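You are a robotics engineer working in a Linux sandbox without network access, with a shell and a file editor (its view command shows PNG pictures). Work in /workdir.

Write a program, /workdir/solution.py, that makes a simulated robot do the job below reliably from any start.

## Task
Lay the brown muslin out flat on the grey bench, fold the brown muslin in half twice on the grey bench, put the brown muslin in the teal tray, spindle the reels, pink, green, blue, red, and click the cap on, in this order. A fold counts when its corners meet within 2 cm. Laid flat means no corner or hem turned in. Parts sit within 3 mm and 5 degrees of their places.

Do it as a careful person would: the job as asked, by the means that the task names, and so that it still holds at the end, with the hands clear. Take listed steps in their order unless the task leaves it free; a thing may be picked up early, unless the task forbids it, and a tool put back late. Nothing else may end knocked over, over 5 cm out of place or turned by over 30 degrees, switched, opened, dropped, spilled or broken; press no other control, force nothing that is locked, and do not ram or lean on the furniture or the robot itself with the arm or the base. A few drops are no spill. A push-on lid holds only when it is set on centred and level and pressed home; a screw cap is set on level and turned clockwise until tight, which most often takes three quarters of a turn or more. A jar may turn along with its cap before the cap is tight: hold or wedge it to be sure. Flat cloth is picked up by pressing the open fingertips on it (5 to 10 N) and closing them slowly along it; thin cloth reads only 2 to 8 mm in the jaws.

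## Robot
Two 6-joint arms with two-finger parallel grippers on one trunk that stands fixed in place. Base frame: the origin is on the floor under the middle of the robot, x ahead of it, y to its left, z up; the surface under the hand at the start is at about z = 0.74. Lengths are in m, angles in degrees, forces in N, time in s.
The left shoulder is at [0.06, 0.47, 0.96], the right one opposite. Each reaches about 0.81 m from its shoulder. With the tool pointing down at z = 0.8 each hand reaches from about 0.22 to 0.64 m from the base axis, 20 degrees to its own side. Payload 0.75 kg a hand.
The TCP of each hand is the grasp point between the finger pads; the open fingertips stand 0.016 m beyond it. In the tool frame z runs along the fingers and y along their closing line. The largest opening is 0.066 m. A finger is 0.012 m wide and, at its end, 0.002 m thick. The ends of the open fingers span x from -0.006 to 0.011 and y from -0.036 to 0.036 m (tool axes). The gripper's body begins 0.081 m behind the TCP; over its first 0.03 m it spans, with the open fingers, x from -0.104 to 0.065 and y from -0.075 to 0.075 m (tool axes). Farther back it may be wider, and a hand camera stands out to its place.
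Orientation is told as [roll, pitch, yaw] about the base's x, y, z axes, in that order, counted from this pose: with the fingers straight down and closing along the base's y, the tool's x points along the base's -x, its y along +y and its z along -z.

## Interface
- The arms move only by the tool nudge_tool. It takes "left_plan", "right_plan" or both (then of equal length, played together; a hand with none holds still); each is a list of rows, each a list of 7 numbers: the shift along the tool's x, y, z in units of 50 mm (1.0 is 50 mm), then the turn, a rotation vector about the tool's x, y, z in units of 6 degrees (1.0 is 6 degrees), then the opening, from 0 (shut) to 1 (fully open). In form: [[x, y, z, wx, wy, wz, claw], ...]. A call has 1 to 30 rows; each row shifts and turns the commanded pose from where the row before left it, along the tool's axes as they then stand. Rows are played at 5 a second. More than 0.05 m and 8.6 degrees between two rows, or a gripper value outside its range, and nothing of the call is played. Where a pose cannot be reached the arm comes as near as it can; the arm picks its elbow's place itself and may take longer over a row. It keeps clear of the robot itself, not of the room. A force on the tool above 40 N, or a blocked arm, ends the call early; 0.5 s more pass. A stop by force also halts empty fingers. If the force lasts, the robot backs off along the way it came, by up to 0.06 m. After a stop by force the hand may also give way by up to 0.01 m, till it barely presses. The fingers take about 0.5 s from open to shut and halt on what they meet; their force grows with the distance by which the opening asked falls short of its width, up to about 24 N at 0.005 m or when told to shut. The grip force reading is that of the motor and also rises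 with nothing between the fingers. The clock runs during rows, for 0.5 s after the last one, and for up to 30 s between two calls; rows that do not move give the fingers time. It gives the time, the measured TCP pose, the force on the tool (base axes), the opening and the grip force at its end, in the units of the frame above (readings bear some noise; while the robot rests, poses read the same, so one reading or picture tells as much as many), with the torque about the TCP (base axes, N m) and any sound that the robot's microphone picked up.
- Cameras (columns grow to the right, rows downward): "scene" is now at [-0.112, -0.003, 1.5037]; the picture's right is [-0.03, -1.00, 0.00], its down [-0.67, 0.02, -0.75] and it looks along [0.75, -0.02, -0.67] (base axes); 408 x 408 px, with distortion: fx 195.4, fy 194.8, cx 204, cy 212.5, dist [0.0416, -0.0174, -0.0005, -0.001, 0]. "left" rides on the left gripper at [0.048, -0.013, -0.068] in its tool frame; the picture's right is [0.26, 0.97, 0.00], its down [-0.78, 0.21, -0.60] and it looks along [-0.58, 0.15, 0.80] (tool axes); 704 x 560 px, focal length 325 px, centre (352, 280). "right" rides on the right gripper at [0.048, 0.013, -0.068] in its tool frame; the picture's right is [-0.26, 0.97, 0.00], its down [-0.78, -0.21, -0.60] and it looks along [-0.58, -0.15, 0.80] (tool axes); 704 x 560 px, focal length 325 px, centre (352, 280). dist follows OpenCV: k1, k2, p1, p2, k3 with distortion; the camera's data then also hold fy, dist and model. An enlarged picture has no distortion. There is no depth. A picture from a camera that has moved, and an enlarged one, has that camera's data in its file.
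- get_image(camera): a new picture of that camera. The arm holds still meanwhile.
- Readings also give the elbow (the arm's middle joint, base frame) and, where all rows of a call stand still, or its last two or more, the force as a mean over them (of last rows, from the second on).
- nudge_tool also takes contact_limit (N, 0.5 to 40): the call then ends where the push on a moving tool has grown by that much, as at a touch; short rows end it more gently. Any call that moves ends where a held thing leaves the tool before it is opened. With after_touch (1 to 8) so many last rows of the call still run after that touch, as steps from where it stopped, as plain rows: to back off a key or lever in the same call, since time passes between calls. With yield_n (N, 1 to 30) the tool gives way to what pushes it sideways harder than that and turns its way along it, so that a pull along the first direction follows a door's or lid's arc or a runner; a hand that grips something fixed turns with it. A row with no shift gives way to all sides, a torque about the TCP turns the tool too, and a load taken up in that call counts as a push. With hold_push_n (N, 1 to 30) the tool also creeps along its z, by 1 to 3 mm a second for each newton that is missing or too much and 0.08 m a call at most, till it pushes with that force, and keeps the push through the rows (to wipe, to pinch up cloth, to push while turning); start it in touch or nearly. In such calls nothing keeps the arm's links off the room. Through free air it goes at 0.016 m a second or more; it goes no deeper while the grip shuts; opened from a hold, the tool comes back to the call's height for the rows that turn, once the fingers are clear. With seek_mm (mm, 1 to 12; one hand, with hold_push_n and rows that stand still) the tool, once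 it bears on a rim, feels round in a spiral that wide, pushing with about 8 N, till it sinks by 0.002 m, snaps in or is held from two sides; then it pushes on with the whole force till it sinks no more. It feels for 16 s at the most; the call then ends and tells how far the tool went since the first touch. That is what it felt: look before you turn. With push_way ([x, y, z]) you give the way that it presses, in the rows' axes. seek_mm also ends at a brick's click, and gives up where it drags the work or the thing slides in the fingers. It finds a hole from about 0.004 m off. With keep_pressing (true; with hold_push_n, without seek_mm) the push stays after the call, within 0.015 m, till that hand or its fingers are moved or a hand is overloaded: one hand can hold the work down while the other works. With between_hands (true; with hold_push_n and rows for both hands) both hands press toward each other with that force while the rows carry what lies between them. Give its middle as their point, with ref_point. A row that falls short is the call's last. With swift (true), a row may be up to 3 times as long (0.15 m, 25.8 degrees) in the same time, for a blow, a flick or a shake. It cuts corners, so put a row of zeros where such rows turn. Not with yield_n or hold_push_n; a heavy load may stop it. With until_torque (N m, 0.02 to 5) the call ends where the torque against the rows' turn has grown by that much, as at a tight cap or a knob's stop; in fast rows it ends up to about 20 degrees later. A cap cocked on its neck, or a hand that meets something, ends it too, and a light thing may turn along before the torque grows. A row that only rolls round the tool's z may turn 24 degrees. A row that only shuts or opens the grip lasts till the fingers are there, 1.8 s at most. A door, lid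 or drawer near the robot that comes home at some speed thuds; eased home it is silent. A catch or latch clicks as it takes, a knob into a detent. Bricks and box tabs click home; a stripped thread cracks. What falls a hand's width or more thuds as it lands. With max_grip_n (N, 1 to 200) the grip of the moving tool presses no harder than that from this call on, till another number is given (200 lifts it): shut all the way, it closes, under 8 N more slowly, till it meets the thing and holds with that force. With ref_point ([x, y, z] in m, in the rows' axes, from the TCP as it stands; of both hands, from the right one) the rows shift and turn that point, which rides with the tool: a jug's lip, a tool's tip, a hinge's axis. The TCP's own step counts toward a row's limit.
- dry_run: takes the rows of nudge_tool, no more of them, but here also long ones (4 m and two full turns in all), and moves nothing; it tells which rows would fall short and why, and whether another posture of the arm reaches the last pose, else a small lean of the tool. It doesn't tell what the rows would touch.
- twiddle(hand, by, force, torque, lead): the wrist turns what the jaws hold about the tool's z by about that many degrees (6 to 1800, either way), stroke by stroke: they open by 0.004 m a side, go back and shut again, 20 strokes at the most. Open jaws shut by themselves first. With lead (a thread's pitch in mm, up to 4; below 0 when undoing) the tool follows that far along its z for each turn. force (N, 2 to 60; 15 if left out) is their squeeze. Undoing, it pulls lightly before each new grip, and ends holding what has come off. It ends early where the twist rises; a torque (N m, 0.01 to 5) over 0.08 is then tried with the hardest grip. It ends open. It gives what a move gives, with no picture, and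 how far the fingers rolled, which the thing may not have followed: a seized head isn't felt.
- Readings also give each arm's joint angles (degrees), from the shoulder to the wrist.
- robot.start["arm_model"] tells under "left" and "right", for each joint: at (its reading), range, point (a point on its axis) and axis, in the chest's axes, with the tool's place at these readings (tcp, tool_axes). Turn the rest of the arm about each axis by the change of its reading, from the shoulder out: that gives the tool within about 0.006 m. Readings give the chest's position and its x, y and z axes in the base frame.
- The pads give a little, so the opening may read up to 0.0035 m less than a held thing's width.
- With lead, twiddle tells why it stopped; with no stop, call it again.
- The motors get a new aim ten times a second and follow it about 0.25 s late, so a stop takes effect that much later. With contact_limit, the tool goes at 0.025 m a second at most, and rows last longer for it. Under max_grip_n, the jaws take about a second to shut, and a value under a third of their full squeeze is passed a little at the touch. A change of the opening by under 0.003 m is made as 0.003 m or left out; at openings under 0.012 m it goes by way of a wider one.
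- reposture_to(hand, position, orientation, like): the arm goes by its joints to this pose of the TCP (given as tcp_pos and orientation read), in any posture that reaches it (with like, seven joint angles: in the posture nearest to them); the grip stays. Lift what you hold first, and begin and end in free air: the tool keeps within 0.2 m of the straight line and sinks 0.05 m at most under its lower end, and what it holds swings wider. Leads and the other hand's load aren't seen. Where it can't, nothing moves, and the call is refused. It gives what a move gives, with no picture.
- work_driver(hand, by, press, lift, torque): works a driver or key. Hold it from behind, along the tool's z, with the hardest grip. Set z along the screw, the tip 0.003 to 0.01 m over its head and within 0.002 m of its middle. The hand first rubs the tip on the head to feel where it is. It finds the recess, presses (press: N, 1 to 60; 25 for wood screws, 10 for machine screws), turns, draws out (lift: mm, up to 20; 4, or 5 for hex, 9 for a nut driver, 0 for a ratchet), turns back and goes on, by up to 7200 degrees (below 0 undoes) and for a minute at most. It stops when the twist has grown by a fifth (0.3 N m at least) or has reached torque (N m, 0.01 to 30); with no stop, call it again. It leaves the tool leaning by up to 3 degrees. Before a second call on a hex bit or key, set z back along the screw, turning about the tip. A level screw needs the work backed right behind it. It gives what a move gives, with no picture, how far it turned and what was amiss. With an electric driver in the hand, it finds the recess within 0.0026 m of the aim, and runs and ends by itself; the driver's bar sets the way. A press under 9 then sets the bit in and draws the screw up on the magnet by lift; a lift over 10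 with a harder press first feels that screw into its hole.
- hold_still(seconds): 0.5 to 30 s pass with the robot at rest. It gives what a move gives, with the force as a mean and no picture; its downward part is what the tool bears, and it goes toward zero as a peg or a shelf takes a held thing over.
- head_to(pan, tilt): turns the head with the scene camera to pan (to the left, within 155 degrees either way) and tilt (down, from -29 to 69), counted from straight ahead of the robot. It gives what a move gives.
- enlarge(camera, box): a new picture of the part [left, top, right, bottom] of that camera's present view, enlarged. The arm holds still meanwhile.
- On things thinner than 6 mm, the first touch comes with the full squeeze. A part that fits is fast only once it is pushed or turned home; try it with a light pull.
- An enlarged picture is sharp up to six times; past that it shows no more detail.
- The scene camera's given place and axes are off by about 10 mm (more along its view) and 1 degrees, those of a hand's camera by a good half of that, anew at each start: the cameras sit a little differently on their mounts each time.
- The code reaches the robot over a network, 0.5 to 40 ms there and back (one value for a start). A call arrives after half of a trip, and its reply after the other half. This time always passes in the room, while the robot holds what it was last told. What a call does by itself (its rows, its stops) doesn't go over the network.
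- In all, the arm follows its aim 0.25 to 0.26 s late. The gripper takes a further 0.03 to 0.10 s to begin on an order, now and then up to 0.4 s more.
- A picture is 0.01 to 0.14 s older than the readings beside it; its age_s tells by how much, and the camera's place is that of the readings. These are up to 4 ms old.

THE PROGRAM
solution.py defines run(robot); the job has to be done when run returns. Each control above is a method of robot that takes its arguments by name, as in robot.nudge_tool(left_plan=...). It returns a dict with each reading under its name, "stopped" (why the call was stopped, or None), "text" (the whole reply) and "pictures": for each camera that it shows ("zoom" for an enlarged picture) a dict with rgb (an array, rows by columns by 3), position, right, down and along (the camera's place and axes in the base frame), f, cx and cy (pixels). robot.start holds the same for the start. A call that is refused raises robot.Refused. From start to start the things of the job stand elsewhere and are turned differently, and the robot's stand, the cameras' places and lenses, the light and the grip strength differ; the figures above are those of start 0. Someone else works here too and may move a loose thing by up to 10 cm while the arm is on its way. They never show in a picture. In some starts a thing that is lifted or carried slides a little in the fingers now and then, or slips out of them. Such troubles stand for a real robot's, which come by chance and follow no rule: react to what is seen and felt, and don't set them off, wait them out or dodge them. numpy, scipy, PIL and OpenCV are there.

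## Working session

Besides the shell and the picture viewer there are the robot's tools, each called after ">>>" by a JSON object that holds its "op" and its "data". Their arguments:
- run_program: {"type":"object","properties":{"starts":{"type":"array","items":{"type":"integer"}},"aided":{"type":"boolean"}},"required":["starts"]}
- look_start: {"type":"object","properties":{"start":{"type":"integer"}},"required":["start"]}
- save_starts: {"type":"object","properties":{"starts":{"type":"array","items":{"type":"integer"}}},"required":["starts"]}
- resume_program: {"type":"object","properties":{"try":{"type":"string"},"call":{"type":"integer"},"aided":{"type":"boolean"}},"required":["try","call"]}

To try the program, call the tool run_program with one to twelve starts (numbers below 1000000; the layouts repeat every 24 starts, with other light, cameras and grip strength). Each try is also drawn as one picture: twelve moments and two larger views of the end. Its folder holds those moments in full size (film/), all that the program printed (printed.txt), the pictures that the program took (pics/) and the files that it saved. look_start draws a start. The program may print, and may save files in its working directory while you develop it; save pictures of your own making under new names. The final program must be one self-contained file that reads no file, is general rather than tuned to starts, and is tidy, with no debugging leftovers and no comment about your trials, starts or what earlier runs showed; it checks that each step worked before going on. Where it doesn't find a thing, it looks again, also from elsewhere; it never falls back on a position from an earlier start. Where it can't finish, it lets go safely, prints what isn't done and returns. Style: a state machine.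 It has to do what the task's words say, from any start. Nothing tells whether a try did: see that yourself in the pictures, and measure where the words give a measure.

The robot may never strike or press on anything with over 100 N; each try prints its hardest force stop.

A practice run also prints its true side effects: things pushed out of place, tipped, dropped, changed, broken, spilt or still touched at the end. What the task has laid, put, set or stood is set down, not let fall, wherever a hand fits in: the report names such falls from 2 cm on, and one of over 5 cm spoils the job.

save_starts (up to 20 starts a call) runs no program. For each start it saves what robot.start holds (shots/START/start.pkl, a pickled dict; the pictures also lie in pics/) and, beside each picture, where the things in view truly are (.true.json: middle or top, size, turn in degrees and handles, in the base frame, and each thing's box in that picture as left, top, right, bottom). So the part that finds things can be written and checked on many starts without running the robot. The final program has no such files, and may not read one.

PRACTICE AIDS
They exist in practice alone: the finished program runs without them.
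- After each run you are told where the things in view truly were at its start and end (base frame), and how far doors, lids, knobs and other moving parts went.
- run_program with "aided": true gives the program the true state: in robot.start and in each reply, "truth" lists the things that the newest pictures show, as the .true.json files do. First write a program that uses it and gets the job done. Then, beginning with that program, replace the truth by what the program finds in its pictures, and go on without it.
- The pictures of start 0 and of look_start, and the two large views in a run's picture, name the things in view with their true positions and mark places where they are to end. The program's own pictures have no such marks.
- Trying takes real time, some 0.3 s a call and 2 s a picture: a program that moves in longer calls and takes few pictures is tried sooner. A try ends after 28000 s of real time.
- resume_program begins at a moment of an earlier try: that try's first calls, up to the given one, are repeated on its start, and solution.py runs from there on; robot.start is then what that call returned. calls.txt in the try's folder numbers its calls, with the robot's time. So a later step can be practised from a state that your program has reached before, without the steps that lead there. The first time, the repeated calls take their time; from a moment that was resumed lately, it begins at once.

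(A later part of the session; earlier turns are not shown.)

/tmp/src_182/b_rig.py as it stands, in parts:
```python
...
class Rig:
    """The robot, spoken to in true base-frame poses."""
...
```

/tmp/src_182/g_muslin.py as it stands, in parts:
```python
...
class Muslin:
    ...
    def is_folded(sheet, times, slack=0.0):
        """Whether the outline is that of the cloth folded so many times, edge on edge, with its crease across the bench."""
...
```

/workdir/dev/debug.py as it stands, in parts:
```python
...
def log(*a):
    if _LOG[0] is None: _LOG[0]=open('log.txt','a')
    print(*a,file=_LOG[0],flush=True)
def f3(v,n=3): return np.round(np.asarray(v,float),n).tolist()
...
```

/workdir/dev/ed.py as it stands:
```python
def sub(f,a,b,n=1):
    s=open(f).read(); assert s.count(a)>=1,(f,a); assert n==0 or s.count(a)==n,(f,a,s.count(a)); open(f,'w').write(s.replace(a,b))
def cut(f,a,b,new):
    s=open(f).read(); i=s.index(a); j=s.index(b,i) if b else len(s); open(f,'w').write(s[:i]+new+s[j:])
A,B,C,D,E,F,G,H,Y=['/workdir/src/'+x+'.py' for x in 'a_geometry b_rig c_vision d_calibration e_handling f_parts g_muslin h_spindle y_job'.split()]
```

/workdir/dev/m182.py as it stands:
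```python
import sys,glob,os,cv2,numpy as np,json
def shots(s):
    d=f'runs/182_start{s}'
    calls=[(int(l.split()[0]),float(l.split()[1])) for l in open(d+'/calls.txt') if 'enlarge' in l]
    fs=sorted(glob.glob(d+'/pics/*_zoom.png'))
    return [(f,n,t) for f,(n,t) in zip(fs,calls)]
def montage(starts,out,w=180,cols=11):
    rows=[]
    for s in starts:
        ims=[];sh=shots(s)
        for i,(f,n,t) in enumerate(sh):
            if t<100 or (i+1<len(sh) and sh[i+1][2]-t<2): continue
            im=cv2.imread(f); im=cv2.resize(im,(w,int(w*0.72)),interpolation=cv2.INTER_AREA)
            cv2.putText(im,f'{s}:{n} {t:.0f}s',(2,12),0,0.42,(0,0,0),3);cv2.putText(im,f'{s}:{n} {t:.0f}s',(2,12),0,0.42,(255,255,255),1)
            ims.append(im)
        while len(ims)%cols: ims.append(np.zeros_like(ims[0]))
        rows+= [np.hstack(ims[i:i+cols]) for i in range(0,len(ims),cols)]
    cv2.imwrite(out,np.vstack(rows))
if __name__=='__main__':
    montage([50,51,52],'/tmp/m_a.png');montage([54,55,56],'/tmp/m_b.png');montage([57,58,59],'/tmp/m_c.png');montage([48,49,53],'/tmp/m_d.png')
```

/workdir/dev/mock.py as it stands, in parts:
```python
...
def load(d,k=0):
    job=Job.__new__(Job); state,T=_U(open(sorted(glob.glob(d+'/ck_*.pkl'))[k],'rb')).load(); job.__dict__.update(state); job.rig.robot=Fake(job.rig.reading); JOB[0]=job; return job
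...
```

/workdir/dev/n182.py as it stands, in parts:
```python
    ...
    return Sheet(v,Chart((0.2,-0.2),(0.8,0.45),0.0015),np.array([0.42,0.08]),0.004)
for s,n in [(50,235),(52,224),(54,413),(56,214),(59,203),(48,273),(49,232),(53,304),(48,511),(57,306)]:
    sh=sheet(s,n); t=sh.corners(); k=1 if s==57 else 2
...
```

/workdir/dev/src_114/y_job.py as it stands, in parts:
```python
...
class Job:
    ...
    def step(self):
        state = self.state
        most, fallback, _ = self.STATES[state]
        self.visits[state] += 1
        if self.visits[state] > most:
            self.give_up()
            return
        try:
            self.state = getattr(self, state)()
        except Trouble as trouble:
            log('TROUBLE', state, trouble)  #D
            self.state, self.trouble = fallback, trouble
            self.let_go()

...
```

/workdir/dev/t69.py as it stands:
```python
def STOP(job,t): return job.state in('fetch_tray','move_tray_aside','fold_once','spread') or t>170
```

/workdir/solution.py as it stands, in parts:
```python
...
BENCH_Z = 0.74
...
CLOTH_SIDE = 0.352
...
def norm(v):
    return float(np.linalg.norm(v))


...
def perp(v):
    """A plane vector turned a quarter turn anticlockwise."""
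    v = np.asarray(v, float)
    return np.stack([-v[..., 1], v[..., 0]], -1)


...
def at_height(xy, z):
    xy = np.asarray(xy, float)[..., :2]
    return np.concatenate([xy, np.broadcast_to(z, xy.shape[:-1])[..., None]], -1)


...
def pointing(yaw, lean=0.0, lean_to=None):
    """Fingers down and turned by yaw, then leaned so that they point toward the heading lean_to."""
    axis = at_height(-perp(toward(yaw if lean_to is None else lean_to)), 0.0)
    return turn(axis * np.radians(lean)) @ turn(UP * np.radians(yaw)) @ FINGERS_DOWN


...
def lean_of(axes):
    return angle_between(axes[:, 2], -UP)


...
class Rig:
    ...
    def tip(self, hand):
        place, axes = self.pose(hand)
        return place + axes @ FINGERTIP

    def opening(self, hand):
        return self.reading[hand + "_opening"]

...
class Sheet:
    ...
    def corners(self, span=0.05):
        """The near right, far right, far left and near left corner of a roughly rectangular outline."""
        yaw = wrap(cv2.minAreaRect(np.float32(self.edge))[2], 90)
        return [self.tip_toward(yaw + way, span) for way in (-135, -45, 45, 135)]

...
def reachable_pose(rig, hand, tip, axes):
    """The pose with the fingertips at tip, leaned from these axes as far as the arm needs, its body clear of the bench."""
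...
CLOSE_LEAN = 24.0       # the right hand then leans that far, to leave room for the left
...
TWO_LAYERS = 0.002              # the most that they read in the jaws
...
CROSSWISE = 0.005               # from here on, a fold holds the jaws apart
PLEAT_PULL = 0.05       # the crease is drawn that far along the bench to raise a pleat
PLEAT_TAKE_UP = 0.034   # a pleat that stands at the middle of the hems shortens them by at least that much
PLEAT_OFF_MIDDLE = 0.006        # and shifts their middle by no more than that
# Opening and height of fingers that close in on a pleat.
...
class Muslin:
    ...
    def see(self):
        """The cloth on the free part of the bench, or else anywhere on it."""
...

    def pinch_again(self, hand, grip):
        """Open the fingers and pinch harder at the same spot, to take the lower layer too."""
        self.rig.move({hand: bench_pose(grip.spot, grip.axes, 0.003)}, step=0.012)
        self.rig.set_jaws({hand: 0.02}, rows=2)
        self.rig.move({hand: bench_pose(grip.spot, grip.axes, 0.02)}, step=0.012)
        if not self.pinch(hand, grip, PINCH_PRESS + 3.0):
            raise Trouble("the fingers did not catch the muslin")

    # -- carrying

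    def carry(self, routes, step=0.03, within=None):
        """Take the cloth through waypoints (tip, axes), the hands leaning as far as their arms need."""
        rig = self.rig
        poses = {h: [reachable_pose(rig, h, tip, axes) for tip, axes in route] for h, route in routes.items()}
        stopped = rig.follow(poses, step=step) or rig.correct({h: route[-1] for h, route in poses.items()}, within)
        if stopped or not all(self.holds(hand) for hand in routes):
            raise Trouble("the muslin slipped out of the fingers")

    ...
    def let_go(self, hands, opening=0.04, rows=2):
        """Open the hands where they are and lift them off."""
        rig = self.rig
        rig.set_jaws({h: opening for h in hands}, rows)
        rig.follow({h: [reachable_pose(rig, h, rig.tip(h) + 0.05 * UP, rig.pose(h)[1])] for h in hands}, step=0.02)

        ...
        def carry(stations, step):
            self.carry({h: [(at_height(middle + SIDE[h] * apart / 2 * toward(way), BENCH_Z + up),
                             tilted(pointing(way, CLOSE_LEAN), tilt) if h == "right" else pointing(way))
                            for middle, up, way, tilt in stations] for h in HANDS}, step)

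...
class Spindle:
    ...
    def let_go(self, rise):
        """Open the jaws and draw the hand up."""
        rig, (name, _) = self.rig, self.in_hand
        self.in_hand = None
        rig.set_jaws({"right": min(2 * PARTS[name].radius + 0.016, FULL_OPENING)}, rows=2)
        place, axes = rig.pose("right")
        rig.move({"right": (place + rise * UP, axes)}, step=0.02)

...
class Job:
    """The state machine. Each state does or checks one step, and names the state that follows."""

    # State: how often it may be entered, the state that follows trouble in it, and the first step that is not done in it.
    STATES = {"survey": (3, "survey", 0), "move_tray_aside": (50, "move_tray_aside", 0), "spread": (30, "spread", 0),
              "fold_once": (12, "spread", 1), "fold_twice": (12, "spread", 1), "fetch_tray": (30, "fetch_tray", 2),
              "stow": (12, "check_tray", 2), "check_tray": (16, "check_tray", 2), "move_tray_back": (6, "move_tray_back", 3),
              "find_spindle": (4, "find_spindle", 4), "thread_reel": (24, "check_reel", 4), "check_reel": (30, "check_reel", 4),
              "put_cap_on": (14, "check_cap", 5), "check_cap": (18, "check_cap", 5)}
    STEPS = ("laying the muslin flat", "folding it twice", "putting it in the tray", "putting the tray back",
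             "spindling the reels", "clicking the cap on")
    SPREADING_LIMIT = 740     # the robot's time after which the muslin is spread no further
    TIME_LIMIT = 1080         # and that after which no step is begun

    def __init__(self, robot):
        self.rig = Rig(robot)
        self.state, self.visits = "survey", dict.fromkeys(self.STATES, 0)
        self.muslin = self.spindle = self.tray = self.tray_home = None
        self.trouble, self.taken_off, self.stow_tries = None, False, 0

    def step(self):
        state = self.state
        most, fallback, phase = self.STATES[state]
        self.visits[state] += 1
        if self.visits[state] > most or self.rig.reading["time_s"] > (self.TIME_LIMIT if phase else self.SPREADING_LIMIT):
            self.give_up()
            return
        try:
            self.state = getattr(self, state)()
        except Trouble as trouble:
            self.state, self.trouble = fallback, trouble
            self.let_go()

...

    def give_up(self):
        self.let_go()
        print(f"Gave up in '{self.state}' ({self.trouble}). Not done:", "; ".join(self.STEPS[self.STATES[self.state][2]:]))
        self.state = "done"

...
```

```bash
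cd /workdir && export OMP_NUM_THREADS=1 && sed -i 's/,(49,232),(53,304),(48,511),(57,306)\]/,(57,306)]/' dev/n182.py && python dev/n182.py 2>&1 | tail -19; echo; for d in $(ls -d runs/1[4-7][0-9]_start* | sort -V); do [ -f $d/log.txt ] && grep -q "pleat" $d/log.txt && echo "$d: $(grep -i 'pleat\|lifted w' $d/log.txt | sed 's/right tip.*w0/w0/' | cut -c1-70 | head -5 | tr '\n' '|')"; done | tail -50 | cut -c6-220; grep -B12 -A8 "pleat 0" runs/180_start31/log.txt | cut -c1-200
```

```text
48 273 over [  9. -15.  -2.   3.] ang [94, 93, 106, 96] blunt [8, 2, 0, 3] crook [np.float64(5.0), np.float64(0.7), np.float64(1.2), np.float64(1.0)] share 1.044 True
57 306 over [  5.  -3. -36.  16.] ang [92, 92, 114, 118] blunt [5, 3, 0, 0] crook [np.float64(2.2), np.float64(1.2), np.float64(2.8), np.float64(1.0)] share 1.029 False
48 254 again len0 359 takeup 53 abs 45 off -3.7 moved 56 yaw 0.9
48 465       len0 356 takeup 55 abs 51 off -1.0 moved 40 yaw -1.1
49 189       len0 365 takeup 54 abs 41 off -2.7 moved 42 yaw -1.1
53 258       len0 355 takeup 54 abs 51 off 0.1 moved 36 yaw 0.7
59 181       len0 360 takeup 68 abs 59 off -1.9 moved 38 yaw -0.8
50 212 again len0 358 takeup 42 abs 36 off -1.7 moved 64 yaw 1.2
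52 204 again len0 362 takeup 52 abs 42 off 2.5 moved 67 yaw -3.4
54 395       len0 360 takeup 60 abs 52 off 0.6 moved 37 yaw -0.5
56 192 again len0 358 takeup 51 abs 45 off -1.5 moved 49 yaw 0.8
50 383       len0 357 takeup 64 abs 59 off -1.5 moved 32 yaw 0.6
54 282 again len0 357 takeup 52 abs 47 off 1.9 moved 63 yaw -3.4
58 185       len0 348 takeup 67 abs 71 off -5.3 moved 32 yaw 0.1
51 229       len0 362 takeup 37 abs 27 off -0.4 moved 51 yaw 1.2
51 442       len0 363 takeup 36 abs 25 off -1.9 moved 50 yaw 0.7
54 192 again len0 358 takeup 32 abs 26 off -1.7 moved 70 yaw -1.3
55 191       len0 356 takeup 32 abs 29 off -5.3 moved 55 yaw 1.3
55 422       len0 359 takeup 67 abs 60 off -8.6 moved 40 yaw 3.3

147_start12:   pleat 0.009 [18.0, -4.0]|
151_start12: >> pleat 0 0.008 0.011 [14.0, -1.0] [9, 15, 337, 338, 342, 343]|>> pleat 0.05 0.008 0.065 [29.0, -6.0] [9, 15, 282, 286, 288, 292]|
152_start12: >> pleat 0 0.008 0.015 [31.0, -4.0] [8, 16, 334, 336, 338, 340]|>> pleat 0.03 0.008 0.032 [42.0, -9.0] [9, 15, 317, 318, 322, 323]|>> pleat 0.05 0.008 0.04 [57.0, -15.0] [9, 16, 308, 311, 313, 315]|
155_start6:   pleat 0.042 0.0 [18.0, -1.0]|  pleat shut [367 t585.5] w0.0 [170, 164, 172, 161]|  pleat shut [375 t596.0] w0.0 [171, 167, 171, 160]|  pleat shut [383 t601.2] w0.0 [171, 168, 171, 161]|  pleat 0.032 0.
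155_start7:   pleat 0.042 0.004 [13.0, 1.0]|  pleat shut [348 t525.6] w0.0026 [156, 159, 162, 157]|  lifted w 0.0021 0.0026 [0.141, 0.0, 0.001]|  lifted w 0.0027 0.0029 [-0.012, 0.133, 0.003]|
155_start10:   pleat 0.042 0.002 [16.0, -0.0]|  pleat shut [266 t391.0] w0.0025 [165, 159, 162, 164]|  lifted w 0.0022 0.0025 [0.135, 0.012, 0.004]|  lifted w 0.0025 0.0022 [0.006, 0.135, -0.001]|
155_start13:   pleat 0.042 -0.001 [18.0, 0.0]|  pleat shut [413 t585.2] w0.0008 [171, 166, 174, 169]|  pleat shut [421 t594.8] w0.0004 [174, 168, 173, 169]|  pleat shut [429 t604.5] w0.0 [176, 170, 174, 169]|  pleat
155_start16:   pleat 0.042 0.001 [15.0, -1.0]|  pleat shut [378 t611.7] w0.0 [167, 167, 172, 165]|  pleat shut [386 t616.4] w0.0 [166, 164, 169, 165]|  pleat shut [394 t621.5] w0.0 [162, 159, 163, 161]|
155_start18:   pleat 0.042 0.003 [18.0, 0.0]|  pleat shut [318 t491.2] w0.0 [168, 144, 150, 154]|  pleat shut [327 t496.7] w0.0 [165, 142, 148, 151]|  pleat shut [339 t504.8] w0.0 [161, 141, 146, 147]|
155_start19:   pleat 0.042 0.002 [17.0, -1.0]|  pleat shut [356 t531.3] w0.0087 [159, 152, 156, 148]|  pleat shut [367 t538.6] w0.0083 [155, 149, 157, 149]|  pleat shut [375 t543.6] w0.0085 [158, 152, 152, 145]|  pl
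155_start20:   pleat 0.042 0.001 [14.0, -1.0]|  pleat shut [359 t549.2] w0.0084 [171, 163, 151, 151]|  pleat shut [369 t565.2] w0.0032 [168, 160, 134, 147]|  lifted w 0.0018 0.0032 [0.15, 0.006, 0.0]|
155_start23:   pleat 0.042 -0.003 [19.0, -0.0]|  pleat shut [271 t425.7] w0.0 [174, 167, 179, 170]|  pleat shut [282 t437.5] w0.0 [177, 166, 177, 173]|  pleat shut [294 t445.7] w0.0 [181, 163, 173, 177]|
160_start12: >> pinched pleat 13.0 5.0 [357 t560.3] left tip[0.4446, 0.1054, 0.7533|>> (0, 0.01, -15) pleat 12.0 4.0 [360 t561.7] left tip[0.443, 0.1057, |>> (0, 0.011, -30) pleat 12.0 7.0 [363 t563.0] left tip[0.44
161_start12: >> seeded pleat 32.0 22.0 [370 t572.8] w0.0018|>> released pleat 32.0 22.0 [374 t574.7] w0.0498|>> 0.025 pleat 45.0 34.0 [377 t575.9] w0.0498|>> 0.045 pleat 59.0 47.0 [380 t577.2] w0.0498|
162_start12: >> seeded pleat 17.0 10.0 [369 t578.3] w0.0659|>> released pleat 17.0 10.0 [373 t580.5] w0.0502|>> 0.025 pleat 36.0 27.0 [376 t581.8] w0.0502|>> 0.045 pleat 46.0 39.0 [379 t583.0] w0.0502|
163_start12: >> down pleat 49.0 31.0 [-161.0, -163.0, 142.0, 158.0] [370 t573.9] w0|>> shut pleat 68.0 38.0 [-161.0, -158.0, 122.0, 156.0] [373 t579.5] w0|  lifted w 0.0018 0.003 [0.139, 0.001, -0.0]|
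164_start12: >> pulled pleat 79.0 58.0 [-143.0, -147.0, 130.0, 147.0] [369 t578.8] |>> down pleat 78.0 58.0 [-142.0, -145.0, 132.0, 149.0] [377 t584.6] w0|>> shut pleat 86.0 65.0 [-142.0, -145.0, 124.0, 142.0] [380 
165_start12: >> pulled pleat 60.0 43.0 [-152.0, -150.0, 140.0, 159.0] [369 t578.2] |>> down pleat 59.0 40.0 [-151.0, -149.0, 142.0, 163.0] [377 t583.6] w0|>> shut pleat 62.0 43.0 [-153.0, -150.0, 136.0, 158.0] [380 
167_start12:   pleat 0.046|>> no upright pleat has risen in the middle of the strip|  pleat 0.104|
168_start12:   pleat 0.072|  pleat 0.034|>> no upright pleat has risen in the middle of the strip|
169_start12:   pleat 0.049|  pleat 0.066|  pleat 0.087|
170_start12:   pleat 0.081|  pleat shut [367 t570.5] w0.0026|  lifted w 0.0018 0.0026 [0.153, -0.0, 0.006]|  lifted w 0.0018 0.0019 [-0.029, 0.132, -0.0]|  lifted w 0.0026 0.0019 [-0.001, 0.142, -0.003]|
171_start12:   pleat 0.057|  pleat shut [366 t579.4] w0.0029|  lifted w 0.0018 0.0026 [0.143, 0.009, 0.008]|  lifted w 0.0026 0.0034 [-0.008, 0.142, -0.001]|  lifted w 0.0027 0.003 [0.004, 0.128, -0.003]|
172_start24:   pleat 0.041 0.001|TROUBLE fold_twice no upright pleat has risen in the middle of the str|  pleat 0.051 -0.002|  pleat shut [387 t618.2] w0.0036|  lifted w 0.0018 0.0036 [0.153, -0.002, 0.006]|
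172_start26:   pleat 0.054 -0.002|  pleat shut [303 t474.9] w0.0032|  lifted w 0.0014 0.0032 [0.154, 0.003, 0.013]|  pleat 0.023 -0.003|TROUBLE fold_twice no upright pleat has risen in the middle of the str|
172_start27:   pleat 0.05 -0.004|  pleat shut [444 t685.1] w0.0031|  lifted w 0.0022 0.0031 [0.154, 0.003, 0.005]|  lifted w 0.0024 0.0017 [-0.032, 0.132, -0.0]|  pleat 0.037 0.008|
172_start28:   pleat 0.039 -0.001|TROUBLE fold_twice no upright pleat has risen in the middle of the str|  pleat 0.063 -0.003|  pleat shut [425 t660.0] w0.0025|  lifted w 0.002 0.0025 [0.152, -0.001, 0.001]|
172_start29:   pleat 0.051 -0.002|  pleat shut [237 t356.7] w0.0043|  lifted w 0.0023 0.0043 [0.151, 0.005, 0.0]|  lifted w 0.0026 0.0026 [-0.005, 0.128, 0.0]|
172_start32:   pleat 0.002 -0.008|TROUBLE fold_twice no upright pleat has risen in the middle of the str|  pleat 0.048 -0.003|  pleat shut [299 t449.0] w0.0033|  lifted w 0.0022 0.0033 [0.153, 0.003, 0.003]|
172_start33:   pleat 0.039 -0.005|TROUBLE fold_twice no upright pleat has risen in the middle of the str|  pleat 0.052 -0.003|  pleat shut [622 t1060.6] w0.0032|  lifted w 0.002 0.0032 [0.154, -0.002, 0.006]|
172_start35:   pleat 0.046 0.0|TROUBLE fold_twice no upright pleat has risen in the middle of the str|
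172_start39:   pleat -0.001 0.004|TROUBLE fold_twice no upright pleat has risen in the middle of the str|
172_start45:   pleat 0.02 -0.009|TROUBLE fold_twice no upright pleat has risen in the middle of the str|  pleat 0.052 0.002|  pleat shut [473 t728.7] w0.0035|  lifted w 0.0023 0.0035 [0.151, -0.001, 0.014]|
172_start46:   pleat 0.042 -0.005|TROUBLE fold_twice no upright pleat has risen in the middle of the str|
172_start47:   pleat 0.058 -0.001|  pleat shut [254 t404.2] w0.0029|  lifted w 0.0023 0.0029 [0.153, 0.001, 0.005]|  lifted w 0.0025 0.0029 [-0.005, 0.133, 0.002]|
173_start12:   pleat 0.06 -0.005|  pleat shut [367 t575.9] w0.0021|  pleat shut [379 t585.8] w0.0027|  lifted w 0.0018 0.0026 [0.143, 0.009, 0.008]|
174_start12:   pleat 0.063 -0.005|  pleat shut [368 t576.5] w0.0029|  lifted w 0.0018 0.0027 [0.154, 0.004, 0.01]|
175_start25:   pleat 0.051 -0.002|  pleat shut [247 t373.0] w0.0032|  lifted w 0.0022 0.0032 [0.154, -0.001, 0.006]|
175_start30:   pleat 0.056 -0.003|  pleat shut [201 t329.0] w0.0034|  lifted w 0.0027 0.0034 [0.152, 0.0, 0.007]|
175_start31:   pleat 0.05 -0.001|  pleat shut [218 t334.9] w0.0035|  lifted w 0.0023 0.0035 [0.154, 0.001, 0.017]|
175_start34:   pleat 0.046 -0.001|  pleat shut [206 t317.7] w0.0112|  pleat shut [217 t327.9] w0.0|
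175_start36:   pleat 0.046 -0.001|  pleat shut [280 t428.9] w0.0031|  lifted w 0.0023 0.0031 [0.151, -0.001, 0.002]|
175_start40:   pleat 0.045 -0.001|  pleat shut [204 t311.5] w0.0034|  lifted w 0.0022 0.0034 [0.154, 0.004, 0.002]|
175_start42:   pleat 0.041 -0.001|  pleat shut [258 t417.2] w0.0076|  pleat shut [271 t427.2] w0.0|
175_start43:   pleat 0.045 -0.001|  pleat shut [347 t560.4] w0.0074|  lifted w 0.0036 0.0022 [0.154, 0.002, 0.0]|
175_start44:   pleat 0.052 -0.001|  pleat shut [296 t507.7] w0.0065|  lifted w 0.0019 0.0023 [0.151, -0.002, 0.002]|
176_start12:   pleat -0.011 -0.021|TROUBLE fold_twice no upright pleat has risen in the middle of the str|
177_start12:   pleat 0.05 -0.009|TROUBLE fold_twice no upright pleat has risen in the middle of the str|
178_start12:   pleat 0.047 -0.005|  pleat shut [369 t577.5] w0.0|  pleat shut [382 t588.3] w0.0|
179_start12:   pleat 0.048 -0.009|  pleat shut [366 t580.5] w0.0075|  pleat shut [371 t584.5] w0.0061|  pleat shut [379 t591.4] w0.004|  lifted w 0.0016 0.0034 [0.143, 0.015, 0.013]|
  shut [181 t283.3] right tip[0.4733, -0.0365, 0.7634] lean9 F[0.6, 0.9, -3.0] w0.0018
== checkpoint 182 gripped 283.3
   lifted [-3.0, 345.0, -10.0] [8.0, 353.0, -2.0] low [0.488, -0.041] [0.472, -0.049] top 0.96
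   once [-6.0, 355.0, 3.0] [0.0, 355.0, 5.0] low [0.302, -0.116] [0.297, -0.119] top 0.751
== checkpoint 190 fold_twice 304.9
s191 share 0.51 (0.298,-0.119 a91 c0.7 b2.3) (0.472,-0.114 a92 c0.8 b2.5) (0.474,0.235 a84 c1.1 b4.0) (0.296,0.238 a91 c0.6 b2.7)
     true [[0.296, 0.239, 0.744], [0.302, -0.116, 0.741], [0.297, -0.119, 0.746], [0.297, 0.236, 0.751]] open 0.52 top 0.751
   folded 1 [-1.0, -2.0, 2.0, 6.0] 1.01
  pressed edge [0.459, 0.06] yaw 0 [200 t315.0] left tip[0.4586, 0.0607, 0.7434] lean0 F[2.7, -2.2, 11.2] w0.0416
  shut [202 t319.6] left tip[0.4572, 0.0598, 0.7621] lean0 F[3.8, -3.3, -1.5] w0.0023
s205 share 0.46 (0.337,-0.095 a90 c0.7 b2.1) (0.510,-0.104 a90 c0.7 b2.4) (0.509,0.221 a89 c0.7 b2.7) (0.336,0.213 a91 c0.7 b3.0)
     true [[0.334, 0.213, 0.744], [0.342, -0.093, 0.741], [0.336, -0.096, 0.746], [0.336, 0.21, 0.751]] open 0.45 top 0.773
  pleat 0.044 -0.001
  pleat shut [218 t339.9] right tip[0.3551, 0.059, 0.7468] lean24 F[-1.6, -2.9, 5.3] w0.0048
   ridge [-8.0, 293.0, 2.0] [0.0, 293.0, 5.0] low [0.339, -0.088] [0.333, -0.09] top 0.769
== checkpoint 220 gripped2 339.9
   lifted [0.0, 30.0, -1.0] [8.0, 13.0, -1.0] [2.0, 34.0, 0.0] low [0.343, 0.041] [0.343, 0.041] [0.343, 0.041] top 0.957
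  lifted w 0.0023 0.0048 [0.153, -0.001, 0.006]
   laid [-3.0, -2.0, 5.0] [-3.0, 9.0, 1.0] [-1.0, -1.0, 12.0] low [0.317, -0.111] [0.317, -0.111] [0.317, -0.111] top 0.753
== checkpoint 230 fetch_tray 361.1
s231 share 0.26 (0.315,-0.112 a93 c0.9 b2.8) (0.493,-0.098 a92 c0.7 b2.8) (0.480,0.077 a91 c0.7 b2.2) (0.297,0.065 a88 c0.7 b4.8)
```

```bash
cd /workdir && export OMP_NUM_THREADS=1 && cat src/z_run.py && ls dev/t6[0-9].py | tail -3 && cat dev/t68.py | head -60; cat build.py; sed -n '/def raise_pleat/,/def take_pleat/p' src/g_muslin.py; sed -n '/    def call/,/^    def /p' src/b_rig.py; sed -n '/^def reachable_pose/,/^def /p' src/e_handling.py
```

```text
def run(robot):
    job = Job(robot)
    while job.state != "done":
        job.step()
dev/t67.py
dev/t68.py
dev/t69.py
def STOP(job,t): return t>445 or job.state=='find_spindle' or (t>275 and job.state in ('spread','move_tray_aside') and job.muslin.moves[-1:]!=['flat']) or (t>325 and job.state in ('spread','move_tray_aside','fold_once'))
import glob,sys
code=''.join(open(f).read() for f in sorted(glob.glob('/workdir/src/[a-y]_*.py')))
clean=''.join(l for l in code.splitlines(True) if not l.rstrip().endswith('#D'))
open('/workdir/dev/lib.py','w').write(clean)
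if len(sys.argv)>1:
    code+='\n\n'+open('/workdir/dev/debug.py').read()+'\n\n'+open('/workdir/dev/run0.py').read()+''.join(open(f).read() for f in sys.argv[1:])
else:
    code=clean+open('/workdir/src/z_run.py').read()
open('/workdir/solution.py','w').write(code)
    def raise_pleat(self, sheet):
        """Pinch the middle of the first crease and draw it along the bench, which raises a pleat through both layers.

        Gives the right hand's grip at the other end of the pleat."""
        near_right, far_right, far_left, near_left = (tip.corner for tip in sheet.corners())
        crease = (far_left + far_right) / 2
        hems = (near_left + near_right) / 2
        along = unit(crease - hems)
        left = self.take_one("left", self.edge_grip("left", crease, -along, heading(along), 0.009))
        if self.rig.opening("left") < TWO_LAYERS:
            self.pinch_again("left", left)
        start = self.rig.tip("left")[:2]
        self.carry({"left": [(at_height(start + way * along, BENCH_Z + 0.008), left.axes) for way in (0.0, PLEAT_PULL)]}, 0.02)
        near_right, _, _, near_left = (tip.corner for tip in self.see().corners())
        middle = (near_left + near_right) / 2
        log('  pleat', f3(CLOTH_SIDE - norm(near_left - near_right)), f3((middle - hems) @ perp(along)))  #D
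        if CLOTH_SIDE - norm(near_left - near_right) < PLEAT_TAKE_UP or abs((middle - hems) @ perp(along)) > PLEAT_OFF_MIDDLE:
            raise Trouble("no upright pleat has risen in the middle of the strip")
        spot = middle + 0.015 * along
        axes = reachable_pose(self.rig, "right", at_height(spot, BENCH_Z + 0.003), pointing(heading(along), CLOSE_LEAN))[1]
        return Grip("edge", middle, spot, axes, PLEAT_FUNNEL[0][0])

    def take_pleat(self, grip):
    def call(self, control, **arguments):
        try:
            reply = getattr(self.robot, control)(**arguments)
        except self.robot.Refused as refusal:
            self.aim = {h: read_pose(self.reading, h) for h in HANDS}
            raise Trouble(f"{control} was refused: {refusal}") from refusal
        self.reading.update(reply)
        return reply

    def pose(self, hand):
def reachable_pose(rig, hand, tip, axes):
    """The pose with the fingertips at tip, leaned from these axes as far as the arm needs, its body clear of the bench."""
    leaned = rig.arms[hand].leaned_to_reach(np.asarray(tip, float), axes)
    if leaned is None:
        raise Trouble(f"the {hand} hand cannot reach {np.round(tip, 2)}")
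    place, _ = tip_pose(tip, leaned)
    return place + UP * max(0.008 - clearance(hand, (place, leaned), 0.0, ()), 0.0), leaned


def travel(rig, goals, height, **options):
```

```bash
cd /workdir && export OMP_NUM_THREADS=1 && cat dev/run0.py && python - <<'EOF'
exec(open('/workdir/dev/ed.py').read())
import shutil
# limits, message, unreadable pictures
sub(Y,'''    SPREADING_LIMIT = 740     # the robot's time after which the muslin is spread no further
    TIME_LIMIT = 1080         # and that after which no step is begun
''','''    SPREADING_LIMIT = 5000    # the robot's time after which the muslin is spread no further
    TIME_LIMIT = 6000         # and that after which no step is begun
''')
sub(Y,'''"move_tray_aside": (50, "move_tray_aside", 0), "spread": (30, "spread", 0),
              "fold_once": (12, "spread", 1), "fold_twice": (12, "spread", 1), "fetch_tray": (30, "fetch_tray", 2),''',
'''"move_tray_aside": (120, "move_tray_aside", 0), "spread": (80, "spread", 0),
              "fold_once": (24, "spread", 1), "fold_twice": (24, "spread", 1), "fetch_tray": (40, "fetch_tray", 2),''')
sub(Y,'''        if self.visits[state] > most or self.rig.reading["time_s"] > (self.TIME_LIMIT if phase else self.SPREADING_LIMIT):
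            self.give_up()
            return
''','''        if self.visits[state] > most:
            return self.give_up("too many attempts")
        if self.rig.reading["time_s"] > (self.TIME_LIMIT if phase else self.SPREADING_LIMIT):
            return self.give_up("out of time")
''')
sub(Y,'''        except Trouble as trouble:
''','''        except (Trouble, ValueError, IndexError, cv2.error) as trouble:     # the others come of pictures that make no sense
''')
sub(Y,'''    def give_up(self):
        self.let_go()
        print(f"Gave up in '{self.state}' ({self.trouble}). Not done:", "; ".join(self.STEPS[self.STATES[self.state][2]:]))
''','''    def give_up(self, reason):
        self.let_go()
        print(f"Gave up in '{self.state}': {reason}. Last trouble: {self.trouble}.")
        print("Not done:", "; ".join(self.STEPS[self.STATES[self.state][2]:]))
''')
sub(G,'''        if self.rig.opening("left") < TWO_LAYERS:
            self.pinch_again("left", left)
''','')
s=open(G).read(); a=s.index('    def pinch_again'); b=s.index('    # -- carrying'); open(G,'w').write(s[:a]+s[b:])
shutil.copytree('/workdir/src','/tmp/src_plain',dirs_exist_ok=True)
EOF
python build.py && python dev/names.py && cp solution.py /tmp/final_plain.py && python - <<'EOF'
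exec(open('/workdir/dev/ed.py').read())
sub(G,'''PLEAT_PULL = 0.05       # the crease is drawn that far along the bench to raise a pleat
PLEAT_TAKE_UP = 0.034   # a pleat that stands at the middle of the hems shortens them by at least that much
''','''PLEAT_PULLS = 0.036, 0.05, 0.065, 0.08      # the crease is drawn that far along the bench, until a pleat has risen
PLEAT_TAKE_UP = 0.026, 0.047    # a pleat at the middle of the hems shortens them by at least so much, and so much at its best
''')
sub(G,'''        self.carry({"left": [(at_height(start + way * along, BENCH_Z + 0.008), left.axes) for way in (0.0, PLEAT_PULL)]}, 0.02)
        near_right, _, _, near_left = (tip.corner for tip in self.see().corners())
        middle = (near_left + near_right) / 2
        log('  pleat', f3(CLOTH_SIDE - norm(near_left - near_right)), f3((middle - hems) @ perp(along)))  #D
        if CLOTH_SIDE - norm(near_left - near_right) < PLEAT_TAKE_UP or abs((middle - hems) @ perp(along)) > PLEAT_OFF_MIDDLE:
''','''        for pulls in zip((0.0, *PLEAT_PULLS), PLEAT_PULLS):
            self.carry({"left": [(at_height(start + pull * along, BENCH_Z + 0.008), left.axes) for pull in pulls]}, 0.02)
            near_right, _, _, near_left = (tip.corner for tip in self.see().corners())
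            middle, take_up = (near_left + near_right) / 2, CLOTH_SIDE - norm(near_left - near_right)
            log('  pleat', pulls[1], f3(take_up), f3((middle - hems) @ perp(along)), f3((middle - hems) @ along), self.rig.opening('left'))  #D
            if take_up > PLEAT_TAKE_UP[1]:
                break
        if take_up < PLEAT_TAKE_UP[0] or abs((middle - hems) @ perp(along)) > PLEAT_OFF_MIDDLE:
''')
EOF
python build.py && python dev/names.py && cp solution.py /tmp/final_loop.py && python build.py dev/t69.py && cat > /tmp/reach.py <<'EOF'
exec(open('/workdir/dev/mock.py').read())
for d in ('/workdir/runs/180_start29','/workdir/runs/180_start31'):
    job=load(d,3); rig=job.rig; print(job.muslin.front,job.muslin.right)
    y=job.muslin.right+0.17
    for x in (0.305,0.315,0.325,0.335,0.35,0.37,0.39):
        out=[]
        for h,xx,lean in (('right',x,CLOSE_LEAN),('left',x+0.152,0)):
            for z in (0.003,0.11,0.2):
                try: out.append(round(lean_of(reachable_pose(rig,h,np.array([xx,y,BENCH_Z+z]),pointing(0,lean))[1])))
                except Trouble: out.append(None)
        print(x,out)
EOF
python /tmp/reach.py; cp /tmp/final_plain.py solution.py
```

```text
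def run(robot):
    job=Job.__new__(Job)
    if not restore(job,robot): job.__init__(robot)
    t0=job.rig.reading['time_s']
    while job.state!='done' and not STOP(job,job.rig.reading['time_s']-t0):
        try: job.step()
        except Exception: log(traceback.format_exc()); return
        checkpoint(job,job.state)
0.23452607348044896 -0.05140300477025714
0.305 [29, 27, 31, 0, 0, 0]
0.315 [29, 29, 31, 0, 0, 0]
0.325 [29, 29, 33, 0, 0, 0]
0.335 [31, 29, 33, 0, 0, 0]
0.35 [31, 31, 33, 0, 0, 3]
0.37 [34, 31, 36, 0, 0, 6]
0.39 [36, 34, 39, 3, 3, 9]
0.2821816745185072 -0.10124035539601975
0.305 [24, 24, 24, 0, 0, 0]
0.315 [24, 24, 24, 0, 0, 3]
0.325 [24, 24, 24, 0, 0, 6]
0.335 [24, 24, 25, 0, 0, 6]
0.35 [24, 24, 26, 3, 3, 9]
0.37 [24, 24, 27, 6, 9, 15]
0.39 [26, 26, 28, 12, 12, 18]
```

```bash
cd /workdir && export OMP_NUM_THREADS=1 && cat > dev/t70.py <<'EOF'
class Cut(BaseException): pass
_call70=Rig.call
def _cut_call(self,control,**a):
    if self.reading['time_s']>380: raise Cut()
    return _call70(self,control,**a)
Rig.call=_cut_call
def STOP(job,t):
    if job.state=='fetch_tray':
        s=job.muslin.see(); log('SQUARE',job.muslin.is_folded(s,2),round(s.corners()[0].crooked,4)); return True
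    return (job.visits['fold_twice']>0 or (t>250 and job.state in ('spread','move_tray_aside') and job.muslin.moves[-1:] not in (['flat'],['slide']))
            or (t>292 and job.state in ('spread','move_tray_aside','fold_once')))
_run70=run
def run(robot):
    try: _run70(robot)
    except Cut: log('CUT')
    raise RuntimeError('practice build: stops after the second fold')
EOF
python build.py dev/t70.py && python -c "import solution"
```

```text
(no output)
```

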